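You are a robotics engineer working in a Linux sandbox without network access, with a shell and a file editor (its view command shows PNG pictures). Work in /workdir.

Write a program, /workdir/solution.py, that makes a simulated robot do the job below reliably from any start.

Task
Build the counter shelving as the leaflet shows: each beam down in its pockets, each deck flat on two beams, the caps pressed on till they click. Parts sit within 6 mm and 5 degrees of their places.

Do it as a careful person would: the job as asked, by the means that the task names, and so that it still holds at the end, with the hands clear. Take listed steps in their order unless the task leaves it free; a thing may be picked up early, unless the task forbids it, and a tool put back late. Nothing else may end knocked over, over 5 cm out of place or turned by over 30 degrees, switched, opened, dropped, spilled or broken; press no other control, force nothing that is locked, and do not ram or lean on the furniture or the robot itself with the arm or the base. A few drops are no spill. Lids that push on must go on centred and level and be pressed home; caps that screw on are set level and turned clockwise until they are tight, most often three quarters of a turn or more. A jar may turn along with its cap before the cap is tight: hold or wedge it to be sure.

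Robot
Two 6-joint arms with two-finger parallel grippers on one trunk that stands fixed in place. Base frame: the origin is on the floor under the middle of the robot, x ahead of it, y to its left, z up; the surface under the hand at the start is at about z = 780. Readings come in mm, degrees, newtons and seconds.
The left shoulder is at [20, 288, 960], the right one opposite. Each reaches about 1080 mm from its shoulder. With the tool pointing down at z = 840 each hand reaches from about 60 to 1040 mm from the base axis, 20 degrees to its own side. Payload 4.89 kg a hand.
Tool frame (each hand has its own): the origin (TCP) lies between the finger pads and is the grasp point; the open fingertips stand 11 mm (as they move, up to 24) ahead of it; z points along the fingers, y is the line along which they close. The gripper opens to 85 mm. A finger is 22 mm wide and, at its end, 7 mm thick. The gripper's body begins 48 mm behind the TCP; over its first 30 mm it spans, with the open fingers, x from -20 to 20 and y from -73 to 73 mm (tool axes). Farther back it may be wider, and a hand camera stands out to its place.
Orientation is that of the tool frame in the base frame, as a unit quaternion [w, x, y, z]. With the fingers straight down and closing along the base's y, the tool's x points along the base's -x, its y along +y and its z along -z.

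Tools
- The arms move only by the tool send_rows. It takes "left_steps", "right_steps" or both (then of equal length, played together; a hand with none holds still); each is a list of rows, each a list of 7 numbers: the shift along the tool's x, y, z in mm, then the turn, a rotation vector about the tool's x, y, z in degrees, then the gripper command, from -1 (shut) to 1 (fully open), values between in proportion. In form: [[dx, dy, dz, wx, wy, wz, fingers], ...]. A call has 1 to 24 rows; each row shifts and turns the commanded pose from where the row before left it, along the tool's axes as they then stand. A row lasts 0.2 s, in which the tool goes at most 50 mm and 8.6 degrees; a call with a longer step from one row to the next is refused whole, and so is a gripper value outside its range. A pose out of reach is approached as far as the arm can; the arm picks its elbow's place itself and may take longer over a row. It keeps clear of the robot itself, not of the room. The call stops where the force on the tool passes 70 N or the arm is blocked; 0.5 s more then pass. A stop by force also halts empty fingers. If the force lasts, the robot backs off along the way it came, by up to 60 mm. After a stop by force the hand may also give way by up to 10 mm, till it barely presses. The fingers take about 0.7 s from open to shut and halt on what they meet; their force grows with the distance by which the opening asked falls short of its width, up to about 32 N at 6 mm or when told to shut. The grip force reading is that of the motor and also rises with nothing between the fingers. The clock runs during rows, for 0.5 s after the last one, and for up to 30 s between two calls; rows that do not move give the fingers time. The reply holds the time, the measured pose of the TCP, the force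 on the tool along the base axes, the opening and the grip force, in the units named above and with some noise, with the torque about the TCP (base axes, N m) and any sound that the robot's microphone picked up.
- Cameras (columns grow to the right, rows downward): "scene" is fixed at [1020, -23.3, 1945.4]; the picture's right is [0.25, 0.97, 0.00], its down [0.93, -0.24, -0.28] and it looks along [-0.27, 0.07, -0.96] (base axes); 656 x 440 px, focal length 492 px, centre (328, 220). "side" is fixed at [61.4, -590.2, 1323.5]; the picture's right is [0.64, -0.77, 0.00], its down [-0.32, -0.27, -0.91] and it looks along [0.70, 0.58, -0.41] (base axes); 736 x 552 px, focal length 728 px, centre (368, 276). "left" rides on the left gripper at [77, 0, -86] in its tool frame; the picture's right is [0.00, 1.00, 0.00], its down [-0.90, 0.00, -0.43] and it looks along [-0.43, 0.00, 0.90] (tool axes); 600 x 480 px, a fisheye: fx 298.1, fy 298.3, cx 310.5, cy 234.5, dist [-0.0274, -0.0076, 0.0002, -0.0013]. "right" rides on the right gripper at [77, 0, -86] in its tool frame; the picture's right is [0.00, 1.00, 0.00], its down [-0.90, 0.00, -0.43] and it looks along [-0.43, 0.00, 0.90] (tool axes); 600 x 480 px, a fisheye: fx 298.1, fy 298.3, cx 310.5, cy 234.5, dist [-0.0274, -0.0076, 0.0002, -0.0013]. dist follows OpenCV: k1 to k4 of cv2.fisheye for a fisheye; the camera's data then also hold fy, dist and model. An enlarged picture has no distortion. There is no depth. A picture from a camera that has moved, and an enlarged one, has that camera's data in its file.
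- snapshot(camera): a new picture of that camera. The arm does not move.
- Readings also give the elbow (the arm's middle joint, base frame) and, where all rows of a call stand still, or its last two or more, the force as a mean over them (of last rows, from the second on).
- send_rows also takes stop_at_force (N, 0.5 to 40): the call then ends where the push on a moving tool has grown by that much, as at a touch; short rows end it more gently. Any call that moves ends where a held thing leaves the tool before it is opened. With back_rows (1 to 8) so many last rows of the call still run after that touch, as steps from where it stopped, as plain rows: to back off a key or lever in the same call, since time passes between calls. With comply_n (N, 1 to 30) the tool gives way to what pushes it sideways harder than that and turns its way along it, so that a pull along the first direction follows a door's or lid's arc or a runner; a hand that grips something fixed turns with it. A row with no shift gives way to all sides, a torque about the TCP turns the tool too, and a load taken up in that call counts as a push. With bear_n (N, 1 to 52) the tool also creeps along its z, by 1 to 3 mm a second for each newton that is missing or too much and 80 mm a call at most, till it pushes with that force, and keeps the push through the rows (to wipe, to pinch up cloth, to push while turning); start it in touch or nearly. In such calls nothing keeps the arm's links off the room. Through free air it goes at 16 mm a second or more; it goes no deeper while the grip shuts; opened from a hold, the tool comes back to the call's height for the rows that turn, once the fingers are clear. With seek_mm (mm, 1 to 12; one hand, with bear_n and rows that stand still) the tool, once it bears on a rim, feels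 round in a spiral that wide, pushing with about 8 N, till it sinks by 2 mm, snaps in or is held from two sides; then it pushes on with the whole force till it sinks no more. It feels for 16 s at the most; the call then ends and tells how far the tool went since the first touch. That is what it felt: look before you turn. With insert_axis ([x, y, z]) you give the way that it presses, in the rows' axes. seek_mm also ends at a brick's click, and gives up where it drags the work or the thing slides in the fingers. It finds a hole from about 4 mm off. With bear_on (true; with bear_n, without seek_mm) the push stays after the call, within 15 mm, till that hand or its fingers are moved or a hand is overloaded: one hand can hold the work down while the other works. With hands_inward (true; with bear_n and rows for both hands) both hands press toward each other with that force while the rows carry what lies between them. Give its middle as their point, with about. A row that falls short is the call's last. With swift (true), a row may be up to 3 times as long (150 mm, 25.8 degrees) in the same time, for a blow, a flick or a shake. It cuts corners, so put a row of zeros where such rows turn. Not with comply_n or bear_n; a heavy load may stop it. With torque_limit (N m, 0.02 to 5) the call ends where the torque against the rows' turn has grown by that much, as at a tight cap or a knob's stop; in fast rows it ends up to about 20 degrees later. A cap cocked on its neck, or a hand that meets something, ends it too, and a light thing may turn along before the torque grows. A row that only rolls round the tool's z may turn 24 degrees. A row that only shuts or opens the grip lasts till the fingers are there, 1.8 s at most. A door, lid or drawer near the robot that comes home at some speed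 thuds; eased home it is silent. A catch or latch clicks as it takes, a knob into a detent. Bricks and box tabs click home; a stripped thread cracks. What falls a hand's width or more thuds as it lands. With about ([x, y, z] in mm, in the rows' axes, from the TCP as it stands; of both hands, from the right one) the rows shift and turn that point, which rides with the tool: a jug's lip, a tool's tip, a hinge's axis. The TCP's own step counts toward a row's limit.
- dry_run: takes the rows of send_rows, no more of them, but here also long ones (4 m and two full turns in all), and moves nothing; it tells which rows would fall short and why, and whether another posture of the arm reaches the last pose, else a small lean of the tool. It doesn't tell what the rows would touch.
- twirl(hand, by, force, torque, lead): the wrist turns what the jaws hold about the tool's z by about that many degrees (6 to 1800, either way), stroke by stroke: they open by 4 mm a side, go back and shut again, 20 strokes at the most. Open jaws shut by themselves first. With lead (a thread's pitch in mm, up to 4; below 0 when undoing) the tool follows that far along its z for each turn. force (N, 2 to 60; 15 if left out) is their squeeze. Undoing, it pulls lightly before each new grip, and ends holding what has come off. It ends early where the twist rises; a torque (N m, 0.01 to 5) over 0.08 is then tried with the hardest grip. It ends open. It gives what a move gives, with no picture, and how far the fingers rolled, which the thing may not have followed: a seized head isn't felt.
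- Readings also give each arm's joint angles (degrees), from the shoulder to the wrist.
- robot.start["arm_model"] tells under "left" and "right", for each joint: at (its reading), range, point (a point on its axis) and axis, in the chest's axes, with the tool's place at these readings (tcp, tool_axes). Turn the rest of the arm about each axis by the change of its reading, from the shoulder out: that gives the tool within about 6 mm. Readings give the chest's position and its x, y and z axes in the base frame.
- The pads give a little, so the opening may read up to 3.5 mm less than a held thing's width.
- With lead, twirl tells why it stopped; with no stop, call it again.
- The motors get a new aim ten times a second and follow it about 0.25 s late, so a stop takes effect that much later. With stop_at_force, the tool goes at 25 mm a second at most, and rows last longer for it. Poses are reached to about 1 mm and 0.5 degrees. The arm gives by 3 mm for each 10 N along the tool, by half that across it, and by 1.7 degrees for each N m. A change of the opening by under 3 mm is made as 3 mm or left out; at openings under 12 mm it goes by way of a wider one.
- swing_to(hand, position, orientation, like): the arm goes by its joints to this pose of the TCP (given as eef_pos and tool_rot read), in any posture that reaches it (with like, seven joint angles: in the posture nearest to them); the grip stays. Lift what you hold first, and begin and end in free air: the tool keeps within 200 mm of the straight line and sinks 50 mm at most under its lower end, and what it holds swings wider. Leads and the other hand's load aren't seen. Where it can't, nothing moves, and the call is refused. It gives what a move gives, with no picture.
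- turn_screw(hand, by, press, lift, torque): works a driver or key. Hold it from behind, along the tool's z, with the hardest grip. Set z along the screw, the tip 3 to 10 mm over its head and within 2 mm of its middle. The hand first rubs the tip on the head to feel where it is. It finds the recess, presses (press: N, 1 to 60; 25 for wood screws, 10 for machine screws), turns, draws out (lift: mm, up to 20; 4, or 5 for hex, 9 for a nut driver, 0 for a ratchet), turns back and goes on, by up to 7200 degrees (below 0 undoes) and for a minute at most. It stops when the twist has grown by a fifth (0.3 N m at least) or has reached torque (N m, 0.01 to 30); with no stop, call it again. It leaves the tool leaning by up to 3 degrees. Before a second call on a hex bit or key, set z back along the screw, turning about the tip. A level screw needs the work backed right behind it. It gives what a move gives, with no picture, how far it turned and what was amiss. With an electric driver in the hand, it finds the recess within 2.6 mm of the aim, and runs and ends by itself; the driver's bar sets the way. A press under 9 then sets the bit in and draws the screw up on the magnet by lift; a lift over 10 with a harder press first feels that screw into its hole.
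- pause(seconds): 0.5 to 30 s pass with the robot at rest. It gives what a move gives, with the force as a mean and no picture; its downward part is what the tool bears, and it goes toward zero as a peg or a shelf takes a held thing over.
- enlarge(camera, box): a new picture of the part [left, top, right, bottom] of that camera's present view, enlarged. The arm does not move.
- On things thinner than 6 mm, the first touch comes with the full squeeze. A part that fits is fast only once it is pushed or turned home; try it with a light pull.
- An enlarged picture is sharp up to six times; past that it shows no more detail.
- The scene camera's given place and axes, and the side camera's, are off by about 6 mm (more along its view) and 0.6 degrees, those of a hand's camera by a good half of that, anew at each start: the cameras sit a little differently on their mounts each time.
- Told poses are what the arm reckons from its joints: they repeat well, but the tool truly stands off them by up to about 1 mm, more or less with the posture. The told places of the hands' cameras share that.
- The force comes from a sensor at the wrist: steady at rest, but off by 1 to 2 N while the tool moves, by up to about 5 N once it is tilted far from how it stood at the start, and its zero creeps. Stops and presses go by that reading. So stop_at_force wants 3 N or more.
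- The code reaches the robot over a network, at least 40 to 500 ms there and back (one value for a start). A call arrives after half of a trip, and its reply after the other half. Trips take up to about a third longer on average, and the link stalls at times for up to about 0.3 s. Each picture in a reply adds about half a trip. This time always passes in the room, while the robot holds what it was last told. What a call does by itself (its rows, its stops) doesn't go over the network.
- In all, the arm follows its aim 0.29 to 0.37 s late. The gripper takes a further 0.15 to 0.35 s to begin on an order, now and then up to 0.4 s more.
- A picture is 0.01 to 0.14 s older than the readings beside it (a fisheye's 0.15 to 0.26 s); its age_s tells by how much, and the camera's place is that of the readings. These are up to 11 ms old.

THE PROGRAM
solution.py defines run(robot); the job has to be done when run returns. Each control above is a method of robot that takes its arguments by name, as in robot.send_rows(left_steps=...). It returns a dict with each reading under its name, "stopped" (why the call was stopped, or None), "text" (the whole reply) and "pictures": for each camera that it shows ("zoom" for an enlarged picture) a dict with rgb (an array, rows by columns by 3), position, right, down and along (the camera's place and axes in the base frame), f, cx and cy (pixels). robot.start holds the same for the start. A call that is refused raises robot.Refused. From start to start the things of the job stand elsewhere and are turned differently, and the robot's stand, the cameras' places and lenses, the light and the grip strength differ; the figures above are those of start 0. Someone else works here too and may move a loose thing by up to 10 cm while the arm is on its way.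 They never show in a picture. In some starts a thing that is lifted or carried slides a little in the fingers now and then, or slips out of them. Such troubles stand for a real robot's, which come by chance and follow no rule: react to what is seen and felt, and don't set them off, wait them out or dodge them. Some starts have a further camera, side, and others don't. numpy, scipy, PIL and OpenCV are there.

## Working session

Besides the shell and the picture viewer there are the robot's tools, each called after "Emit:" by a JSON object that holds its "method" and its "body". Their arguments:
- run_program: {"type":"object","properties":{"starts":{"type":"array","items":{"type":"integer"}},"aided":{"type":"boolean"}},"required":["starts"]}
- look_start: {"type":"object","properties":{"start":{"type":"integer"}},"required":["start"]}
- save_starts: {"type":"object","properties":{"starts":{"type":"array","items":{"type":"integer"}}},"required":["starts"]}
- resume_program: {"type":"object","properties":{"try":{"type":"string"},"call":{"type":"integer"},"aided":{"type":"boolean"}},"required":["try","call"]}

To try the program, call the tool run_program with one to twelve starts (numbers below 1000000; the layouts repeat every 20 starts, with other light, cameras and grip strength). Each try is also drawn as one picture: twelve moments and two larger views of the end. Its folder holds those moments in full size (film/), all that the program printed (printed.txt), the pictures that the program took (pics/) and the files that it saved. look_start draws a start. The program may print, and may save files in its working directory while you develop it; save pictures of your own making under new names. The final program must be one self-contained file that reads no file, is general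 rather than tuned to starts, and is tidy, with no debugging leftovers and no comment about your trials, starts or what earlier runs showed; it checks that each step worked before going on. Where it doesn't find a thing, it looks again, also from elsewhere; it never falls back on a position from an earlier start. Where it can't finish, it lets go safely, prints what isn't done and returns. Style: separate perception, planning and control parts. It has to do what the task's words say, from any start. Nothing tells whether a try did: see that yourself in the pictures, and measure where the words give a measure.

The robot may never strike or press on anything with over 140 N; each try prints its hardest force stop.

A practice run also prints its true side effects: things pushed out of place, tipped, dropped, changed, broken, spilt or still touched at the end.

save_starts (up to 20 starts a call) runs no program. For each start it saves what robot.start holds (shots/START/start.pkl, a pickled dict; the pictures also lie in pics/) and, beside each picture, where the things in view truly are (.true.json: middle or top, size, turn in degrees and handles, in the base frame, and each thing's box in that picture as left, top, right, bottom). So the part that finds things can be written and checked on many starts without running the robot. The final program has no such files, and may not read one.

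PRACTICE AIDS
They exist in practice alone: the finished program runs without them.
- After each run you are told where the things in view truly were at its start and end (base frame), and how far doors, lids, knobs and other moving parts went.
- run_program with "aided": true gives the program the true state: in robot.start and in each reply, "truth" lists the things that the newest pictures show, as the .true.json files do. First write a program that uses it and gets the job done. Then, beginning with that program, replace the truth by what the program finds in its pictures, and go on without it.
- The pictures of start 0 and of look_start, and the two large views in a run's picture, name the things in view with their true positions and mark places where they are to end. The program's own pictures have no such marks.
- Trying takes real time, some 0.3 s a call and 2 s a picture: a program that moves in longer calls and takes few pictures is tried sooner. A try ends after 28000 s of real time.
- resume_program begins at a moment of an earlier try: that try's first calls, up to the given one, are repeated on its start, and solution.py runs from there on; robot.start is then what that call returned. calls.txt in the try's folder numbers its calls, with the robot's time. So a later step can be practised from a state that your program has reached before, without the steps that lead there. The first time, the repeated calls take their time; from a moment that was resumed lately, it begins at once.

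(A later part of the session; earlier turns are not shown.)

```bash
cd /workdir; cat src/h_shifts.py; cat src/e_fit.py
```

```text
# ---------------------------------------------------------------- planning: drawing a part within reach

PRESS_SPOTS = {POST: [z * Z for z in both(0, 25, 50, 75, 95, 112)], BEAM: [x * X for x in both(0, 35, 70)], CAP: [0 * Z], DECK: []}
PUSH_SPOTS = {POST: [z * Z for z in both(0, 38, 75, 113)], BEAM: [x * X for x in both(0, 70)], CAP: [0 * Z],
              DECK: [(0, y, 20) for y in both(0, 24)] + [(x, y, 2) for x in both(0, 55) for y in both(28)]}
POCKET_SPOTS = [(x, 0, z + LEVEL_PITCH * k) for x in both(17) for z in (-62, -50) for k in range(3)]
END_SPOTS = [(x, 0, z) for x in both(5) for z in both(118)]
GYRATION = {POST: 110.0, BEAM: 80.0, DECK: 70.0, CAP: 12.0}
FINGERTIP_CORNERS = np.vstack([box(11, 6.6, (fingertip(0),) * 2), box(7.5, 12.5, (fingertip(0) - 6,) * 2)])
DRAG_STEP = 15.0


class Drag:
    """A way to move a part along with the hand's tip, pressed on its top or set against its side."""

    def __init__(self, arm, part, tools, end, pressed, goals):
        self.arm, self.part, self.tools, self.end, self.pressed, self.goals, self.cost = arm, part, tools, end, pressed, goals, 0.0


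def trailed(part, contact, step, count):
    """Yields the poses of a part that is drawn along by one point, step by step."""
    T, local = part.T, apply(inv(part.T), contact)
    for _ in range(count):
        point = apply(T, local)
        lever = (point - T[:3, 3]) * (1, 1, 0)
        turn = math.degrees(np.cross(lever, step)[2] / (GYRATION[part.shape] ** 2 + lever @ lever))
        T = pose(point + step, rot(Z, turn)) @ pose(-point) @ T
        yield T


class DragPlanner(Planner):
    """Finds how the shut fingertips can draw a part that no grasp can lift toward a place where one can."""

    tips, presses = FINGERTIP_CORNERS, True

    def marks(self, T):
        corners = self.part.shape.solids[0]
        return apply(T, corners[[0, 7]])[:, :2].ravel()

    def goals(self, poses):
        """The marks of poses, and a toll for lying far out."""
        return np.array([self.marks(T) for T in poses]), np.array([0.8 * max(T[0, 3] - 960, 0) for T in poses])

    def remaining(self, T, goals):
        marks, tolls = goals
        return np.sort(np.linalg.norm(marks - self.marks(T), axis=1) / math.sqrt(2) + tolls)[:4].mean()

    def blocked(self, obstacles):
        """A test of whether the part, moved to another pose, runs into the obstacles or comes close to the clutter."""
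        spheres, clutter = self.part.shape.spheres[::1 + len(self.part.shape.spheres) // 90], self.scene.clutter
        start = moved(self.part.T, spheres)
        slope = np.ptp(np.sort(apply(self.part.T, self.part.shape.solids[0])[:, 2])[:4])
        rise = (slope > 3) * min(slope, MAT_THICKNESS) * Z
        least, berth = np.minimum(obstacles.gaps(start), 0) - 3, np.minimum(clutter.gaps(start), 25) - 5
        return lambda T: (obstacles.gaps(moved(shifted(T, rise), spheres)) < least).any() or (clutter.gaps(moved(T, spheres)) < berth).any()

    def handy_poses(self, side):
        """The nearest poses to its left (1) or right (-1) from which the part can be lifted with ease."""
        part, blocked = self.part, self.blocked(self.fixed)
        grasps = [g for g in grasps_of(part.shape) if (part.T @ g.T)[2, 2] < -0.5 and g.firm(part)]
        grasps = sorted(grasps, key=lambda g: g.cost)[:90]
        poses = [pose(part.at + shift * (1, side, 1), rot(Z, yaw) @ part.T[:3, :3])
                 for shift in sheet((-320, 160), (0, 440), 40) for yaw in range(-120, 121, 20)]
        poses.sort(key=lambda T: self.remaining(part.T, self.goals([T])))

        def handy(T):
            shares = np.linspace(1, 0, 2 + int(gap(part.T, T)[0] / 10), endpoint=False)
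            if blocked(T) or blocked(shifted(T, 45 * Z)) or any(blocked(blend(part.T, T, t)) for t in (0.5, 0.25, *shares)):
                return False
            if self.fixed.clearance(Thing(part.shape, T).spheres() + (0, 0, 5, 0), 3) < 2:
                return False
            there = self.supposing(T)
            easy = (pick for pick in there.reachable(grasps) if pick.cost - pick.grasp.cost < 3 and self.hand_room(shifted(pick.T, 40 * Z), pick.opening) > 9)
            return any(there.complete(pick) and len(pick.lifts) < 3 for pick in itertools.islice(easy, 3))

        return list(itertools.islice(filter(handy, poses[:1200]), 12))

    def contacts(self, fine):
        """The points of the part's surface that it may be taken by, each with the way into the surface."""
        part, found = self.part, {}
        level = [sign * unit(axis * (1, 1, 0)) for axis in part.T[:3, :3].T if abs(axis[2]) < 0.5 for sign in (1, -1)]
        down = [-Z] * self.presses
        rays = [*itertools.product(PRESS_SPOTS[part.shape], down), *itertools.product(PUSH_SPOTS[part.shape], level)]
        if fine and part.shape is POST:
            lengthwise = [way for way in level if abs(way @ part.T[:3, 2]) > 0.7]
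            rays += [*itertools.product(POCKET_SPOTS + END_SPOTS, down), *itertools.product(POCKET_SPOTS, lengthwise)]
        for spot, way in rays:
            outside = apply(part.T, spot) - 35 * way
            depth = Solids([part]).entry(outside, way[None])[0]
            if depth < 35:
                found[tuple(np.round(np.r_[(outside + depth * way) / 8, way]))] = outside + depth * way, way
        return list(found.values())

    def attitudes(self, bearing, way, fine):
        """Ways to hold the tool for a contact that lies at this bearing from the shoulder, each with its cost."""
        choices = (range(-100, 101, 5), (13, 18, 23, 28, 35, 44, 55), both(0, 25, 50, 70, 90)) if fine else \
            (range(-90, 91, 15), (18, 27, 38, 52, 70), both(15, 45, 75))
        for swing, pitch, roll in itertools.product(*choices):
            yield 0.1 * (abs(roll) + abs(pitch - 45)), rot(Z, bearing + swing) @ rot(Y, pitch + 90) @ rot(Z, roll + 180)

    def touches(self, arm, contact, way, fine):
        """Tool poses that set the tip on a point of the surface, each with its cost and the pose just before it."""
        outward, own, pressed, hand = contact - arm.shoulder, Solids([self.part]), way[2] < 0, self.hand(0)
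        front = hand[spatial.distance.cdist(hand[:, :3], self.tips).min(1) < 62]
        for cost, R in self.attitudes(math.degrees(math.atan2(outward[1], outward[0])), way, fine):
            tips = self.tips @ R.T
            T = before = pose(contact - tips[tips[:, 2].argmin()] - 3.0 * (not pressed) * Z, R)
            if arm.kinematics.posture(T) is None or self.hand_room(shifted(T, -20 * way), 0) < -15:
                continue
            if not pressed:
                backs = np.arange(0, 50, 4.0)
                gaps = own.gaps((moved(T, front) - backs[:, None, None] * np.r_[way, 0]).reshape(-1, 4)).reshape(len(backs), -1).min(1)
                T, before = (shifted(T, -backs[np.argmax(gaps > least)] * way) for least in (-1.0, 4.0))
            q = arm.kinematics.posture(before)
            room = -1 if q is None or q[2] < 10 else self.hand_room(before, 0)
            if room > 2 and own.clearance(moved(before, hand), 5) > (-1.5 if pressed else 3.5) and self.space(arm, 0).arm_room(q) > 4:
                yield cost + 2 * room_cost(room) + comfort_cost(q, arm.kinematics) + self.scene.failure_cost(before), arm, before, T

    def ploughing(self):
        """What it costs to move the part from one pose to the next, for shoving other parts, above all away from the arms."""
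        others = Solids([other for other in self.scene.loose if other is not self.part])
        spheres = self.part.shape.spheres[::1 + len(self.part.shape.spheres) // 90]
        least = np.minimum(others.gaps(moved(self.part.T, spheres)), 4) - 2
        outward = unit(min(((self.part.at - arm.shoulder) * (1, 1, 0) for arm in self.arms), key=np.linalg.norm))

        def toll(before, after):
            shoving = spheres[others.gaps(moved(after, spheres)) < least, :3]
            return 6 + 4 * max(((apply(after, shoving) - apply(before, shoving)) @ outward).max(), 0) if len(shoving) else 0
        return toll

    def strokes(self, contact, way, goals):
        """Straight draws of one point that bring the part nearer to the goals: the cost, step, count and end pose."""
        blocked, ploughing, start = self.blocked(self.fixed), self.ploughing(), self.remaining(self.part.T, goals)
        for bearing in range(0, 360, 15):
            step, toll, best, before = DRAG_STEP * rot(Z, bearing) @ X, 0.0, 5.0, self.part.T
            lever = (contact - self.part.at) @ unit(step)
            for count, T in enumerate(trailed(self.part, contact, step, 14), 1):
                gain = start - self.remaining(T, goals)
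                glancing = not way[2] and angle_between(T[:3, :3] @ self.part.T[:3, :3].T @ way, step) > 33
                if gain < best - 25 or glancing or blocked(T):
                    break
                toll, before = toll + ploughing(before, T) + 0.01 * max(-lever, 0), T
                if gain - toll > best:
                    best = gain - toll
                    yield 0.7 * start - best * (0.75 if way[2] else 1), step, count, T

    def unwedging(self):
        """For a post that is pinched between the tray's holders: the pick that pulls it free lengthwise, with its cost."""
        part, fittings = self.part, Solids([Thing(FITTINGS, self.scene.tray.T)])

        def room(shift):
            return fittings.clearance(moved(shifted(part.T, shift), part.shape.spheres))

        if part.shape is not POST or abs(part.T[2, 2]) > 0.3 or not -4 < max(room(d * part.T[:3, 0] + 3 * Z) for d in range(-4, 5)) < 0.3:
            return None
        pulls = (sign * far * unit(part.T[:3, 2] * (1, 1, 0)) for far in range(6, 60, 2) for sign in (1, -1))
        pull = next((pull for pull in pulls if room(pull) > 4), None)
        for pick in self.picks(grasps_of(POST)) if pull is not None else ():
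            self.complete(pick)
            if pick.back is not None and self.passable(self.space(pick.arm, pick.opening), [pick.T, shifted(pick.T, pull)], pick.opening, 1):
                pick.pull, pick.lifts = pull, []
                return pick.cost + 45, pick
        return None

    def new_goals(self):
        return [self.goals(poses) for poses in map(self.handy_poses, (1, -1)) if poses]

    def drag(self, fine=False, mover=None):
        """The draw that gains most, with its cost, or None. It keeps to the goals of the last one while that gains."""
        mover, earlier = mover or self, self.scene.drag_goals.get(self.part)
        return earlier and mover.drag_toward([earlier], fine) or mover.drag_toward(self.new_goals, fine)

    def drag_toward(self, choices, fine):
        options = []
        for contact, way in self.contacts(fine) if choices else ():
            strokes = [(cost, goals, *rest) for goals in choices for cost, *rest in self.strokes(contact, way, goals)]
            touches = sorted((touch for arm in self.arms if strokes for touch in self.touches(arm, contact, way, fine)), key=lambda touch: touch[0])
            options += [(0.6 * awkward + cost, way[2] < 0, *touch, *stroke)
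                        for cost, *stroke in strokes for awkward, *touch in touches[:4] + touches[4::1 + len(touches) // 8]]
        for cost, pressed, arm, before, T, goals, step, count, end in sorted(options, key=lambda option: option[0]):
            # At the limit of reach, what is pushed farther off can't be fetched back.
            if fine and not pressed and step @ (T[:3, 3] - arm.shoulder) > 0 and self.remaining(end, goals) > 60:
                continue
            tools = [before] + [shifted(T, k * step) for k in range(1, count + 1)]
            q = arm.kinematics.posture(tools[-1])
            if q is not None and q[2] > 10 and self.hand_room(tools[-1], 0) > 2 \
                    and self.passable(self.space(arm, 0), [shifted(before, 12 * Z), before, tools[-1], shifted(tools[-1], 12 * Z)], 0, 2):
                return cost, Drag(arm, self.part, tools, end, pressed, goals)
        return None


class HookPlanner(DragPlanner):
    """Finds how the far end of a held beam can draw a part that lies beyond the fingertips."""

    presses = False

    def __init__(self, scene, part, arm, held):
        super().__init__(scene, part, [arm])
        end = math.copysign(1, held[:3, 0] @ held[:3, 3])
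        self.length, self.tips = end * held[:3, 0], apply(held, block((98.5 * end,) * 2, (-1.5, 1.5), (-11, 8)))
        self.spheres = np.vstack([hand_spheres(8), moved(held, BEAM.spheres)])

    def hand(self, opening):
        return self.spheres

    def attitudes(self, bearing, way, fine):
        """A beam that slopes too little rides over the part, and one pushed edgewise swings in the fingers."""
        for swing, pitch, roll in itertools.product(range(-105, 106, 15), (22, 36, 50, 70), range(0, 360, 30)):
            R = rot(Z, bearing + swing) @ rot(Y, pitch + 90) @ rot(Z, roll) @ axes_zy(self.length, Y).T
            along = R @ self.length
            if angle_between(along, -way) > 35:
                yield 25 * abs(unit(np.cross(along, way)) @ R[:, 1]) + 15 * max(-along @ way, 0), R


HOOK_GRASPS = [grasp for end in (1, -1) for grasp in pinches(Y, 8, [-Z], [72 * end * X], [8], [end * tilt for tilt in (15, 38, 58)])]


# ---------------------------------------------------------------- planning: the next move

def next_move(scene, arms, parts):
    """What is best done next with one of these parts: a pick to build it in or to lay it elsewhere, or a drag; or None."""
    planners = [DragPlanner(scene, part, arms) for part in parts]

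    def direct(planner):
        # Beams that lie on their side suit only some of the slots, so they are used when they can be.
        plan = planner.direct(grasps_of(planner.part.shape))
        return plan and (plan[0] - 30 * (planner.part.shape is BEAM and planner.part.T[2, 2] < 0.7), plan[1])

    def removal(planner):
        shape = planner.part.shape
        plan = planner.removal(grasps_of(shape)) or planner.removal(skew_grasps_of(shape))
        return plan and (plan[0] + 45, plan[1])

    def drag(planner):
        plan = planner.drag()
        return plan and (90 + 0.01 * plan[0], plan[1])

    pulls = {planner: planner.unwedging() for planner in planners}
    planners = [planner for planner in planners if not pulls[planner]]
    cost, move = min(filter(None, pulls.values()), key=lambda plan: plan[0], default=(np.inf, None))
    for kind, least in ((direct, 0), (removal, 50), (drag, 95)):
        if cost > least:
            cost, move = min([(cost, move), *filter(None, map(kind, planners))], key=lambda plan: plan[0])
    if move:
        move.cost = cost
    return move


def hook_pick(scene, arms, part):
    """The best pick of a beam by its end with which the part can then be drawn nearer, or None."""
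    planner, drags, best = DragPlanner(scene, part, arms), {}, (np.inf, None)
    for fetcher in (Planner(scene, beam, arms) for beam in scene.loose if beam.shape is BEAM):
        for pick in fetcher.picks(HOOK_GRASPS):
            hold = pick.arm, *np.round(pick.grasp.held[:3, 3])
            if hold not in drags:
                drags[hold] = planner.drag(True, HookPlanner(scene, part, pick.arm, pick.grasp.held))
            if drags[hold] and drags[hold][0] + pick.cost < best[0] and fetcher.complete(pick):
                best = drags[hold][0] + pick.cost, pick
    return best[1]


def in_the_way(scene, parts):
    """The other loose parts that lie close to these."""
    wanted = Solids(parts)
    return [other for other in scene.loose if other not in parts and wanted.clearance(other.spheres()) < 25]


def fingertip_press(scene, arms, point):
    """The arm and the tool pose that best set the shut fingertips on a point from above, or None."""
    options = []
    for arm, yaw in itertools.product(arms, range(0, 360, 30)):
        T = pose(point + fingertip(0) * Z, rot(Z, yaw) @ rot(Y, 180))
        q, above = arm.kinematics.posture(T), arm.kinematics.posture(shifted(T, 9 * Z))
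        if q is not None and above is not None and Space(arm.kinematics, scene.solids(), arm.parked_other, 0).room(above) > 5:
            options.append((comfort_cost(q, arm.kinematics) + 0.01 * sweep(arm.resting, q) + scene.failure_cost(T), arm, T))
    return min(options, key=lambda option: option[0])[1:] if options else None


def tray_hold(scene, arm, point, way):
    """The tool pose with which a hand best holds the tray down against a pull on a point, or None."""
    spots = [spot for spot in apply(scene.tray.T, sheet((-40, 260), (-420, 420), 20)) if scene.level_under(spot) == TABLE_Z + MAT_THICKNESS]
    spots.sort(key=lambda spot: np.linalg.norm(np.cross(spot - point, unit(way))) + 0.1 * math.dist(spot, point))
    return next((press[1] for press in (fingertip_press(scene, [arm], spot) for spot in spots) if press), None)


# ---------------------------------------------------------------- perception: fitting shapes to edges

def grazes(view, thing):
    """Whether a view looks from low down at a post that lies flat."""
    return thing.shape is POST and abs(thing.T[2, 1]) > 0.9 and 0 < unit(view.eye - thing.at)[2] < 0.4


class Sighting:
    """The edge points of a thing that one view should show, matched to the edges in its picture."""

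    def __init__(self, view, thing, hiders):
        self.view = view
        edges, R = (GLOSSY_POST if grazes(view, thing) else thing.shape).edges, thing.T[:3, :3]
        points = apply(thing.T, edges[:, :3])
        uv, depth = view.project(points)
        sight = (view.eye - points) @ R
        sight /= np.linalg.norm(sight, axis=1, keepdims=True)
        one, two = (sight * edges[:, 6:9]).sum(1), (sight * edges[:, 9:12]).sum(1)
        shown = np.where(edges[:, 18] > 0, one * two < 0, np.minimum(one, two) > np.where(one == two, 0.25, 0)) & view.contains(uv, 4) & (depth > 25)
        shown &= (edges[:, 19] == 0) | (edges[:, 19] * one * view.f / depth > 3)
        shown &= np.abs((sight * edges[:, 3:6]).sum(1)) < 0.96
        shown[shown] = ~hiders.hide(view.eye, points[shown])
        self.edges = edges[shown]

    def match(self, T, reach):
        """Looks up to reach (mm) across each edge. Sets the offsets (mm), their weights and their gradients."""
        view, edges, R = self.view, self.edges, T[:3, :3]
        self.points = apply(T, edges[:, :3])
        uv, depth = view.project(self.points)
        along = view.project(self.points + edges[:, 3:6] @ R.T)[0] - uv
        outward = view.project(self.points + edges[:, 12:15] @ R.T)[0] - uv
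        along /= np.maximum(np.linalg.norm(along, axis=1, keepdims=True), 1e-9)
        normal = along[:, ::-1] * (1, -1)
        normal *= np.where((normal * outward).sum(1) < 0, -1, 1)[:, None]
        self.pixel = float(np.median(depth)) / view.f
        span = max(reach / self.pixel, 2.0)
        step = max(span / 10, 0.7)
        offsets = np.arange(-math.ceil(span / step) - 2, math.ceil(span / step) + 3) * step
        places = uv[:, None] + offsets[:, None] * normal[:, None]
        image = view.blurred(0.7 if step < 1.2 else 1.5)
        sideways = along[:, None] * min(1.2 / self.pixel, 4.0)
        profile = sum(sample(image, places + k * sideways) for k in (-1, 0, 1))
        profile = np.log(profile) if span > 5 else profile / profile.mean(1, keepdims=True)
        change = profile[:, :-2] - profile[:, 2:]
        contrast = edges[:, None, 15:18]
        response = np.where(contrast.any(2), (change * contrast).sum(2), np.abs(change).mean(2))
        peak = (response[:, 1:-1] >= response[:, :-2]) & (response[:, 1:-1] > response[:, 2:])
        strength = np.maximum(response[:, 1:-1], 0) * peak
        strength = strength ** 2 / (strength ** 2 + 0.06 ** 2) * strength ** 0.3
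        best = np.argmax(strength * (1 - 0.5 * (offsets[2:-2] / offsets[-1]) ** 2), axis=1)
        rows = np.arange(len(best))
        before, top, after = (response[rows, best + k] for k in range(3))
        fraction = np.clip(0.5 * (before - after) / np.minimum(before - 2 * top + after, -1e-9), -0.5, 0.5)
        self.weight = peak[rows, best] * np.maximum(top, 0) ** 2 / (top ** 2 + 0.06 ** 2)
        self.offset = (offsets[best + 2] + fraction * step) * depth / view.f
        slope = -((uv - view.centre) * normal).sum(1, keepdims=True) / view.f
        self.gradient = np.hstack([normal, slope]) @ view.T[:3, :3].T

    def jacobian(self, centre):
        """Change of the offsets with a shift (mm) of the thing and a turn (degrees) about the centre."""
        return np.hstack([self.gradient, np.cross(self.points - centre, self.gradient) * (math.pi / 180)])


def sightings_of(thing, views, others):
    points = apply(thing.T, thing.shape.edges[::3, :3])
    found = [Sighting(view, thing, Solids([thing, *others, *view.blockers])) for view in views
             if view.contains(view.project(points)[0]).any()]
    return [s for s in found if len(s.edges) >= 4]


def shown_edges(thing, views, others):
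    return sum(len(s.edges) for s in sightings_of(thing, views, others))


FREE = np.array([30.0, 30.0, 30.0, 20.0, 20.0, 20.0])


def fit(thing, views, others=(), reaches=(6, 3, 1.5, 1), slack=FREE):
    """Moves a thing till its edges lie on those in the views.

    slack tells how far it may shift (mm) along and turn (degrees) about its own axes. The result's
    score is the share of its visible edge points that were found; its support is their number."""
    T, sightings = thing.T, []
    for stage, reach in enumerate(reaches):
        if stage % 2 == 0:
            sightings = sightings_of(Thing(thing.shape, T), views, others)
        if not sightings:
            return Thing(thing.shape, thing.T, 0.0)
        for s in sightings:
            s.match(T, reach)
        J = np.vstack([s.jacobian(T[:3, 3]) for s in sightings])
        J = np.hstack([J[:, :3] @ T[:3, :3], J[:, 3:] @ T[:3, :3]])
        offset, weight = (np.concatenate([getattr(s, name) for s in sightings]) for name in ("offset", "weight"))
        noise = np.concatenate([np.full(len(s.offset), math.hypot(0.25, 0.6 * s.pixel)) for s in sightings])
        back = inv(T) @ thing.T
        pull, step = np.r_[back[:3, 3], turn_of(back[:3, :3])] / slack ** 2, np.zeros(6)
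        for scale in np.geomspace(max(reach, 1.0), max(reach / 4, 0.4), 5):
            w = weight / (1 + ((offset - J @ step) / np.maximum(scale, noise)) ** 2) ** 2 / (3 * noise) ** 2
            step = np.linalg.solve((J.T * w) @ J + np.diag(slack ** -2.0), (J.T * w) @ offset + pull)
        T = T @ pose(step[:3], rot_vec(step[3:]))
    found = weight * np.exp(-0.5 * ((offset - J @ step) / (1.8 * noise)) ** 2)
    return Thing(thing.shape, T, float(found.sum() / (len(found) + 3)), float(found.sum()))


def slid(thing, views, others, axis, shifts):
    """The shift along one of its axes at which most of a thing's cross edges are met, and their number."""
    counts = np.zeros(len(shifts))
    for s in sightings_of(thing, views, others):
        edges = s.edges[np.abs(s.edges[:, 3:6] @ axis) < 0.8]
        if len(edges):
            s.edges = np.tile(edges, (len(shifts), 1))
            s.edges[:, :3] += np.repeat(shifts, len(edges))[:, None] * axis
            s.match(thing.T, 2.0)
            counts += (s.weight * np.exp(-0.5 * (s.offset / 1.5) ** 2)).reshape(len(shifts), -1).sum(1) - 0.3 * len(edges)
    return counts.max(), Thing(thing.shape, thing.T @ pose(shifts[counts.argmax()] * axis))


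def best_fit(guesses, views, others=(), reaches=(6, 3, 1.5, 1), slack=FREE):
    return max((fit(guess, views, others, reaches, slack) for guess in guesses), key=lambda thing: thing.score)


# ---------------------------------------------------------------- perception: camera calibration

def ray_gaps(eye_a, rays_a, eye_b, rays_b):
    """How far two rays pass each other, and their lengths to that place."""
    across, base = np.cross(rays_a, rays_b), eye_b - eye_a
    square = np.maximum((across ** 2).sum(1), 1e-9)
    lengths = [(np.cross(base, rays) * across).sum(1) / square for rays in (rays_b, rays_a)]
    return (base * across).sum(1) / np.sqrt(square), *lengths


def feature_pairs(views):
    """Pixels that show the same spot in two views."""
    sift, matcher, features, pairs = cv2.SIFT_create(1200, contrastThreshold=0.015), cv2.BFMatcher(), [], []
    for view in views:
        clear = 1 - cv2.dilate(view.covered(view.blockers), np.ones((15, 15), np.uint8))
        points, marks = sift.detectAndCompute(cv2.cvtColor(view.rgb, cv2.COLOR_RGB2GRAY), clear)
        features.append((np.array([p.pt for p in points]) - 0.25, marks))
    for (a, (uv_a, marks_a)), (b, (uv_b, marks_b)) in itertools.combinations(zip(views, features), 2):
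        if min(len(uv_a), len(uv_b)) < 10 or np.linalg.norm(a.eye - b.eye) < 60:
            continue
        good = [(m.queryIdx, m.trainIdx) for m, n in matcher.knnMatch(marks_a, marks_b, k=2) if m.distance < 0.75 * n.distance]
        if len(good) >= 8:
            at_a, at_b = uv_a[[i for i, _ in good]], uv_b[[j for _, j in good]]
            miss, *lengths = ray_gaps(a.eye, a.rays(at_a), b.eye, b.rays(at_b))
            keep = np.flatnonzero((np.abs(miss) < 20) & (np.min(lengths, 0) > 120) & (np.max(lengths, 0) < 800))
            keep = keep[::1 + len(keep) // 60]
            if len(keep) >= 6:
                pairs.append((a, at_a[keep], b, at_b[keep]))
    return pairs


def finger_offset(views):
    """Where the TCP lies in the frame of the camera that took these views, all with the hand wide open."""
    steady = copy.copy(views[0])
    steady.rgb, steady.told = np.mean([view.rgb for view in views], 0), CAMERA_MOUNT
    steady.layers, steady.blockers = {}, []
    shape = finger_shape()
    guesses = [Thing(shape, pose(shift)) for shift in itertools.product((-5, 0, 5), (-4, 0, 4), (-6, 0, 6))]
    fingers = best_fit(guesses, [steady], reaches=(4, 3, 2, 1, 0.6), slack=np.array([8, 8, 8, 0.02, 0.02, 0.02]))
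    if fingers.score < 0.5:
        raise Trouble("a hand's camera doesn't show its fingers")
    return apply(inv(steady.T), fingers.at - 7 * Z)


def calibrate(views):
    """Corrects the cameras' told places, so that the views agree with each other and with the fingers."""
    cameras = list(dict.fromkeys(view.camera for view in views))
    seen = [finger_offset([view for view in views if view.camera is camera]) for camera in cameras]
    told, pairs = apply(inv(CAMERA_MOUNT), -7 * Z), feature_pairs(views)

    def misses(turns):
        for camera, turn, offset in zip(cameras, turns.reshape(-1, 3), seen):
            camera.correction = pose(told - rot_vec(turn) @ offset, rot_vec(turn))
        terms = [turns * 1.5]
        for a, at_a, b, at_b in pairs:
            miss, length_a, length_b = ray_gaps(a.eye, a.rays(at_a), b.eye, b.rays(at_b))
            terms.append(miss * 900 / np.clip(length_a + length_b, 500, 2000))
        return np.concatenate(terms)

    turns = np.full(3 * len(cameras), 1e-3)
    for scale in (3.0, 1.0, 0.6):
        turns = optimize.least_squares(misses, turns, loss="cauchy", f_scale=scale, max_nfev=20).x
    misses(turns)
```

```bash
cd /workdir; cat tmp/replay.py; cat tmp/dev.py; cat tmp/e42.py; cat tmp/build.sh; cat tmp/ed.py; cat tmp/sum.sh
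```

```text
from plan0 import *
import lib
def state(run,call):
    cs=sorted(int(f.split('_c')[-1][:-4]) for f in glob.glob(f'/workdir/runs/{run}/state_c*.pkl'))
    c=max(x for x in cs if x<=call)
    f=f'/workdir/runs/{run}/state_c{c}.pkl'
    sc=restore(None,f)
    d=f'/workdir/runs/{run}/pics/000_'
    if not os.path.exists(d+'left.json'): d=sorted(glob.glob('/workdir/runs/*_'+run.split('_')[1]+'/pics/000_left.json'))[-1][:-9]
    cams={n:Camera(pic(d+n+'.png')) for n in('right','left')}
    for n,(c,t) in pickle.load(open(f,'rb'))['cams'].items():
        if n in cams: cams[n].correction,cams[n].table_tone=c,t
    return sc,cams
def views_of(run,cams,ns):
    fs=sorted(glob.glob(f'/workdir/runs/{run}/pics/*_zoom.png'),key=lambda f:int(os.path.basename(f).split('_')[0]))
    out=[]
    for n in ns:
        name,opening,Ts,ws,*more=pickle.load(open(f'/workdir/runs/{run}/v{n:03d}.pkl','rb'))
        v=View(pic(fs[n-1]),cams[name],[Thing(hand_shape(max(round(w),0)),T) for T,w in zip(Ts,ws)],opening); v.more=more[0] if more else None
        out.append(v)
    return out
def scene_at(run,call,view):
    sc=state(run,call)[0]; d=view.more
    th=[t and Thing(SHAPES[t[0]],t[1]) for t in d['things']]
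    s=Scene(*th[:3]); s.loose=th[3:]; s.clutter=sc.clutter
    s.built={Slot(SHAPES[k],i,j,l):Thing(SHAPES[k],T) for (k,i,j,l),T in d['built']}
    return s,[Thing(SHAPES[k],T) for k,T in d['held']]


import pickle, os, time
LOG = []
def _fmt(v):
    if isinstance(v, np.ndarray) and v.ndim == 0: v = float(v)
    if isinstance(v, np.ndarray) and v.shape == (4, 4): return _fmt(np.r_[v[:3, 3], turn_of(v[:3, :3])])
    if isinstance(v, (np.ndarray, list, tuple)): return '[' + ' '.join(_fmt(x) for x in v) + ']'
    if isinstance(v, (float, np.floating)): return f'{v:.2f}' if abs(v) < 10 else f'{v:.1f}'
    return str(v)
RIG = []
def log(*a):
    with open('log.txt', 'a') as f:
        f.write((f'c{RIG[0].ncall} p{RIG[0].npic} t{RIG[0].reply["time_s"]:.0f} ' if RIG else '') + ' '.join(_fmt(x) for x in a) + '\n')
_init, _call, _pic = Rig.__init__, Rig.call, Rig.picture
def _i(s, robot):
    s.ncall = s.npic = 0
    _init(s, robot); RIG[:] = [s]
def _c(s, control, **k):
    s.ncall += 1; r = _call(s, control, **k)
    extra = [l[:130] for l in r['text'].split('\n') if not l.startswith(('time_s', 'left', 'right', 'chest')) and 'as much as was asked' not in l]
    if extra: log('   reply', extra, [k for k in r if not k.startswith(('time_s', 'left', 'right', 'chest', 'stopped', 'text', 'pictures'))])
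    return r
def _p(s, name, crop):
    s.ncall += 1; s.npic += 1; v = _pic(s, name, crop)
    pickle.dump((name, v.opening, [b.T for b in v.blockers], [a.width for a in s.arms.values()], JOB and JOB[0].scene and brief(JOB[0])), open(f'v{s.npic:03d}.pkl', 'wb'))
    return v
JOB = []
def brief(job):
    sc = job.scene
    return {'things': [t and (t.shape.kind, t.T) for t in [sc.tray, sc.stand, sc.base] + sc.loose], 'built': [((s.shape.kind, s.i, s.j, s.level), t.T) for s, t in sc.built.items()],
            'held': [(a.load.shape.kind, a.held().T) for a in job.arms if a.load]}
_jinit = Job.__init__
def _j(s, rig): _jinit(s, rig); JOB[:] = [s]
Job.__init__ = _j
Rig.__init__, Rig.call, Rig.picture = _i, _c, _p
SHAPES = {s.kind: s for s in (POST, BEAM, DECK, CAP, BASE, TRAY, STAND)}
def dump(rig, scene, name='state.pkl', clutter=False):
    pickle.dump({'cams': {n: (c.correction, c.table_tone) for n, c in rig.cameras.items()},
                 'things': [t and (t.shape.kind, t.T) for t in [scene.tray, scene.stand, scene.base] + scene.loose],
                 'built': [((s.shape.kind, s.i, s.j, s.level), t.T) for s, t in scene.built.items()],
                 'clutter': scene.clutter.distance.astype(np.float16) if clutter else None}, open(name, 'wb'))
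def restore(rig, name, first=None):
    d = pickle.load(open(name, 'rb'))
    for n, (c, t) in d['cams'].items():
        if rig and n in rig.cameras: rig.cameras[n].correction, rig.cameras[n].table_tone = c, t
    th = [t and Thing(SHAPES[t[0]], t[1]) for t in d['things']]
    sc = Scene(*th[:3]); sc.loose = th[3:]
    for t in sc.loose:
        if t.shape is BEAM and t.T[2, 2] < -0.7: pass
    sc.clutter = Clutter.__new__(Clutter)
    sc.clutter.distance = (pickle.load(open(first, 'rb')) if first else d)['clutter'].astype(np.float32); sc.clutter.taken = sc.clutter.distance < 0; sc.clutter.leave_out(sc.things())
    sc.built = {Slot(SHAPES[k], i, j, l): Thing(SHAPES[k], T) for (k, i, j, l), T in d['built']}
    for t in sc.things(): t.T = pose(t.at, Rotation.from_matrix(t.T[:3, :3]).as_matrix())
    return sc
def resumed(robot, name):
    import json
    first = pickle.load(open('/workdir/shots/0/start.pkl', 'rb')); d = '/workdir/runs/' + name + '/pics/000_'; d = d if os.path.exists(d + 'left.json') else sorted(__import__('glob').glob('/workdir/runs/*_' + name.split('_')[1] + '/pics/000_left.json'))[-1][:-9]
    st = dict(robot.pause(seconds=0.5)); st['arm_model'] = robot.start.get('arm_model', first['arm_model'])
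    st['pictures'] = {n: dict(json.load(open(d + n + '.json')), rgb=cv2.imread(d + n + '.png')) for n in ('left', 'right', 'scene')}
    robot.start = st
    return Rig(robot)
def checkpoint(job):
    if not job.scene or any(a.load for a in job.arms): return
    n = len(job.scene.built); dump(job.rig, job.scene, f'state_c{job.rig.ncall}.pkl', True); log('CHECKPOINT built', n, 'real', round(time.time() - T0), 'cpu', round(time.process_time()), 'MB', __import__('resource').getrusage(0).ru_maxrss // 1024)
T0 = time.time()
def resume_job(robot, name, call):
    job = Job(resumed(robot, name)); job.lookout.scene = restore(job.rig, f'/workdir/runs/{name}/state_c{call}.pkl'); job.rig.ncall = call + 1; return job
def run(robot):
    job = resume_job(robot, '030_start105', 99)
    for _ in range(8):
        try: job.move()
        except Trouble as t: log('TROUBLE', t); job.inspected = []
        checkpoint(job)
        if sum(s.shape is POST for s in job.scene.built) == 4: break
    job.wind_up()
#!/bin/bash
# usage: build.sh extra.py ...   (concatenates src + extras into solution.py)
cd /workdir; cat src/*.py "$@" > solution.py; python3 -m py_compile solution.py
def sub(f,a,b):
    f='/workdir/src/'+f; s=open(f).read(); assert s.count(a)==1,(f,a,s.count(a)); open(f,'w').write(s.replace(a,b))
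#!/bin/bash
# usage: sum.sh RUNDIR  : short account of a run
grep -e MOVE -e TROUBLE -e LOST -e STAGE -e found -e peek -e gone -e reply /workdir/runs/$1/log.txt | grep -v -e 'stopped: .*by more than' | sed -e 's/\.[0-9]* / /g' -e 's/\.[0-9]*\]/]/g' -e 's/ p[0-9]* t[0-9]*//' | cut -c1-${2:-120}; grep CHECKP /workdir/runs/$1/log.txt | tail -1
```

```bash
cd /workdir; grep -n -E '^c(7[4-9][0-9]|8[0-6][0-9]) ' runs/041_start135/log.txt | cut -c1-220 | head -120; grep -n "CAP\b" src/c_shapes.py; sed -n '/^CAP/,/^$/p' src/c_shapes.py
```

```text
804:c741 p289 t1643 shelving 0.60 203.2 [-0.53 -0.14 -0.43 0.07 0.01 0.15]
805:c741 p289 t1643 shelving 0.66 118.8 [1.58 1.18 2.06 -0.06 0.03 0.19]
806:c741 p289 t1643   post 1 1 0.49 16.2 [-0.46 0.21 -0.18]
807:c741 p289 t1643   post 1 -1 0.51 7.69 [1.16 1.68 -0.04]
808:c741 p289 t1643   post -1 1 0.63 43.3 [-0.66 0.34 -0.12]
809:c741 p289 t1643   post -1 -1 0.71 21.3 [0.66 1.10 0.03]
810:c741 p289 t1643 load 2 False 0.57 21.0 [0.18 -0.45 -0.29 -0.00 0.02 -0.02]
811:c741 p289 t1643 align [-1.09 -0.40 -0.82] 0.24 False
812:c746 p292 t1649 shelving 0.55 201.5 [0.35 0.48 0.31 -0.03 -0.01 0.10]
813:c746 p292 t1649 shelving 0.68 120.5 [1.23 0.70 1.71 -0.06 0.05 0.07]
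814:c746 p292 t1649   post 1 1 0.54 17.8 [-0.46 0.21 -0.18]
815:c746 p292 t1649   post 1 -1 0.61 9.16 [1.16 1.68 -0.04]
816:c746 p292 t1649   post -1 1 0.60 51.7 [-0.72 0.30 -0.16]
817:c746 p292 t1649   post -1 -1 0.51 14.4 [0.66 1.10 0.03]
818:c746 p292 t1649 load 3 False 0.64 41.3 [-0.20 0.37 -0.69 -0.00 0.02 0.05]
819:c746 p292 t1649 align [-0.84 0.17 0.66] 0.44 False
820:c748 p292 t1655 descend 6 True [-0.12 -0.41 2.12] [0.60 0.50 -0.70] [-0.02 0.03 0.01]
821:c749 p292 t1656   press 2.50 -0.20 [0.40 0.30 4.00] []
822:c750 p292 t1658   press 5.00 -0.40 [0.40 -0.20 7.50] []
823:c751 p292 t1660   press 7.50 -0.70 [0.30 0.20 11.4] []
824:c752 p292 t1661   press 10.0 -0.90 [0.30 0.40 15.3] []
825:c753 p292 t1662    reply [heard: snap] [heard]
826:c753 p292 t1662   press 12.5 -1.80 [-0.10 -0.10 19.7] [snap]
827:c758 p294 t1668 shelving 0.57 182.3 [-0.82 -0.06 0.35 -0.02 0.10 -0.01]
828:c758 p294 t1668 shelving 0.66 110.9 [1.77 0.60 1.45 -0.05 0.03 0.01]
829:c758 p294 t1668   post 1 1 0.54 18.8 [-0.46 0.21 -0.18]
830:c758 p294 t1668   post 1 -1 0.47 7.44 [1.16 1.68 -0.04]
831:c758 p294 t1668   post -1 1 0.53 25.4 [-1.93 0.19 -0.18]
832:c758 p294 t1668   post -1 -1 0.59 17.1 [0.66 1.10 0.03]
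833:c758 p294 t1668 SEATED front left cap 0.64 41.9 [0.30 -0.13 0.06 0.05 0.09 -0.06]
834:c758 p294 t1668 CHECKPOINT built 16 real 2389 cpu 232 MB 655
835:c763 p296 t1682 inspect cap [634.7 131.0 796.8] [0.75 0.80 0.78] [[2.59 3.87] [2.39 7.08] [2.39 7.07]]
836:c763 p296 t1682 MOVE Pick cap [632.6 130.8 795.7 -4.93 2.37 90.6] left 2.85 [6.32 0.00 21.4 178.5 0.00 -23.5]
837:c766 p297 t1688 glance 0.80 25.6 [0.60 -0.25 -0.18] 0.38
838:c768 p297 t1693 approach None [0.31 -0.38 -0.59 -0.06 0.17 -0.06] [1.80 0.00 -0.60]
839:c769 p297 t1695 shut 20.1 20 [2.10 0.20 -0.60] 28.6
840:c770 p297 t1699 lifted 20.1 [1.50 0.20 -1.40]
841:c771 p298 t1699 load 1 False 0.51 14.2 [0.04 -0.19 -0.27 0.00 -0.00 -0.01]
842:c771 p298 t1699 INSERT front right cap 0.00
843:c772 p298 t1702    reply [heard: thud stopped in row 6 (left hand): the held thing left the tool; the commanded pose is now the measured one] [heard]
844:c772 p298 t1702 LOST [636.3 127.6 1087.4]
845:c778 p301 t1715 found cap [[[690.8 176.0 802.2] 0.80]]
846:c778 p301 t1715 TROUBLE a part has slipped out of the left hand
847:c778 p301 t1715 CHECKPOINT built 16 real 2441 cpu 236 MB 655
848:c778 p301 t1715 stirred [649.2 33.0]
849:c789 p306 t1747 inspect cap [690.5 174.8 801.9] [0.79 0.78 0.76] [[1.48 1.55] [1.47 1.55] [1.47 1.54]]
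850:c789 p306 t1747 MOVE Pick cap [690.5 175.2 800.5 86.2 55.1 -86.8] left 47.4 [-15.4 0.00 0.00 0.00 90.0 0.00]
851:c792 p307 t1754 glance 0.80 26.3 [0.35 0.41 -0.54] 0.34
852:c794 p307 t1760 approach None [-0.20 0.40 -0.71 0.14 0.08 0.21] [1.10 0.10 -0.80]
853:c795 p307 t1761 shut 19.5 20 [0.80 0.30 -1.00] 29.0
854:c796 p307 t1765 lifted 19.5 [0.90 -0.10 -1.40]
855:c797 p308 t1765 load 1 False 0.78 18.7 [6.35 0.61 3.72 0.03 2.55 -0.06]
856:c797 p308 t1765 STAGE [695.0 193.8 801.0 0.00 90.0 0.00]
857:c799 p309 t1772 load 1 False 0.77 21.4 [-0.39 -0.66 0.14 -0.03 0.00 0.01]
858:c801 p309 t1778 put down stopped in row 13 (left hand): the force on the tool changed by as much as was asked; the commanded pose now lies on the row's line, as far along as the tool got -5.58
859:c803 p309 t1782 CHECKPOINT built 16 real 2530 cpu 248 MB 655
860:c807 p311 t1788 inspect cap [695.0 194.2 795.4] [0.41 0.39 0.38] [[5.36 114.4] [5.33 114.5] [5.35 114.4]]
861:c807 p311 t1788   wider 0.32 [691.5 190.1 794.9]
862:c813 p314 t1803 found cap [[[694.1 194.0 803.9] 0.46]]
863:c813 p314 t1803 found cap []
864:c813 p314 t1803 CHECKPOINT built 16 real 2556 cpu 252 MB 655
865:c817 p316 t1812 inspect cap [694.1 194.0 803.9] [0.33 0.32 0.31] [[2.54 7.52] [2.44 7.96] [5.02 92.7]]
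866:c817 p316 t1812   wider 0.31 [691.1 195.7 800.2]
867:c823 p319 t1826 found cap [[[695.6 194.3 804.6] 0.46]]
868:c823 p319 t1826 found cap []
869:c823 p319 t1826 CHECKPOINT built 16 real 2582 cpu 256 MB 655
870:c823 p319 t1826 one has gone
871:c857 p334 t1898 found cap [[[692.7 194.6 800.6] 0.59]]
872:c862 p336 t1913 inspect cap [692.7 194.6 800.6] [0.29 0.20 0.29] [[5.43 94.8] [3.10 91.0] [3.13 17.6]]
873:c862 p336 t1913   wider 0.33 [692.0 195.1 803.0]
874:c868 p339 t1925 found cap [[[692.2 195.0 803.0] 0.43]]
875:c868 p339 t1925 found cap []
876:c868 p339 t1925 CHECKPOINT built 16 real 2686 cpu 263 MB 655
877:c868 p339 t1925 one has gone
214:POST, BAR, BEAM, DECK, CAP = post_shape(), bar_shape(), beam_shape(), deck_shape(), cap_shape()
```

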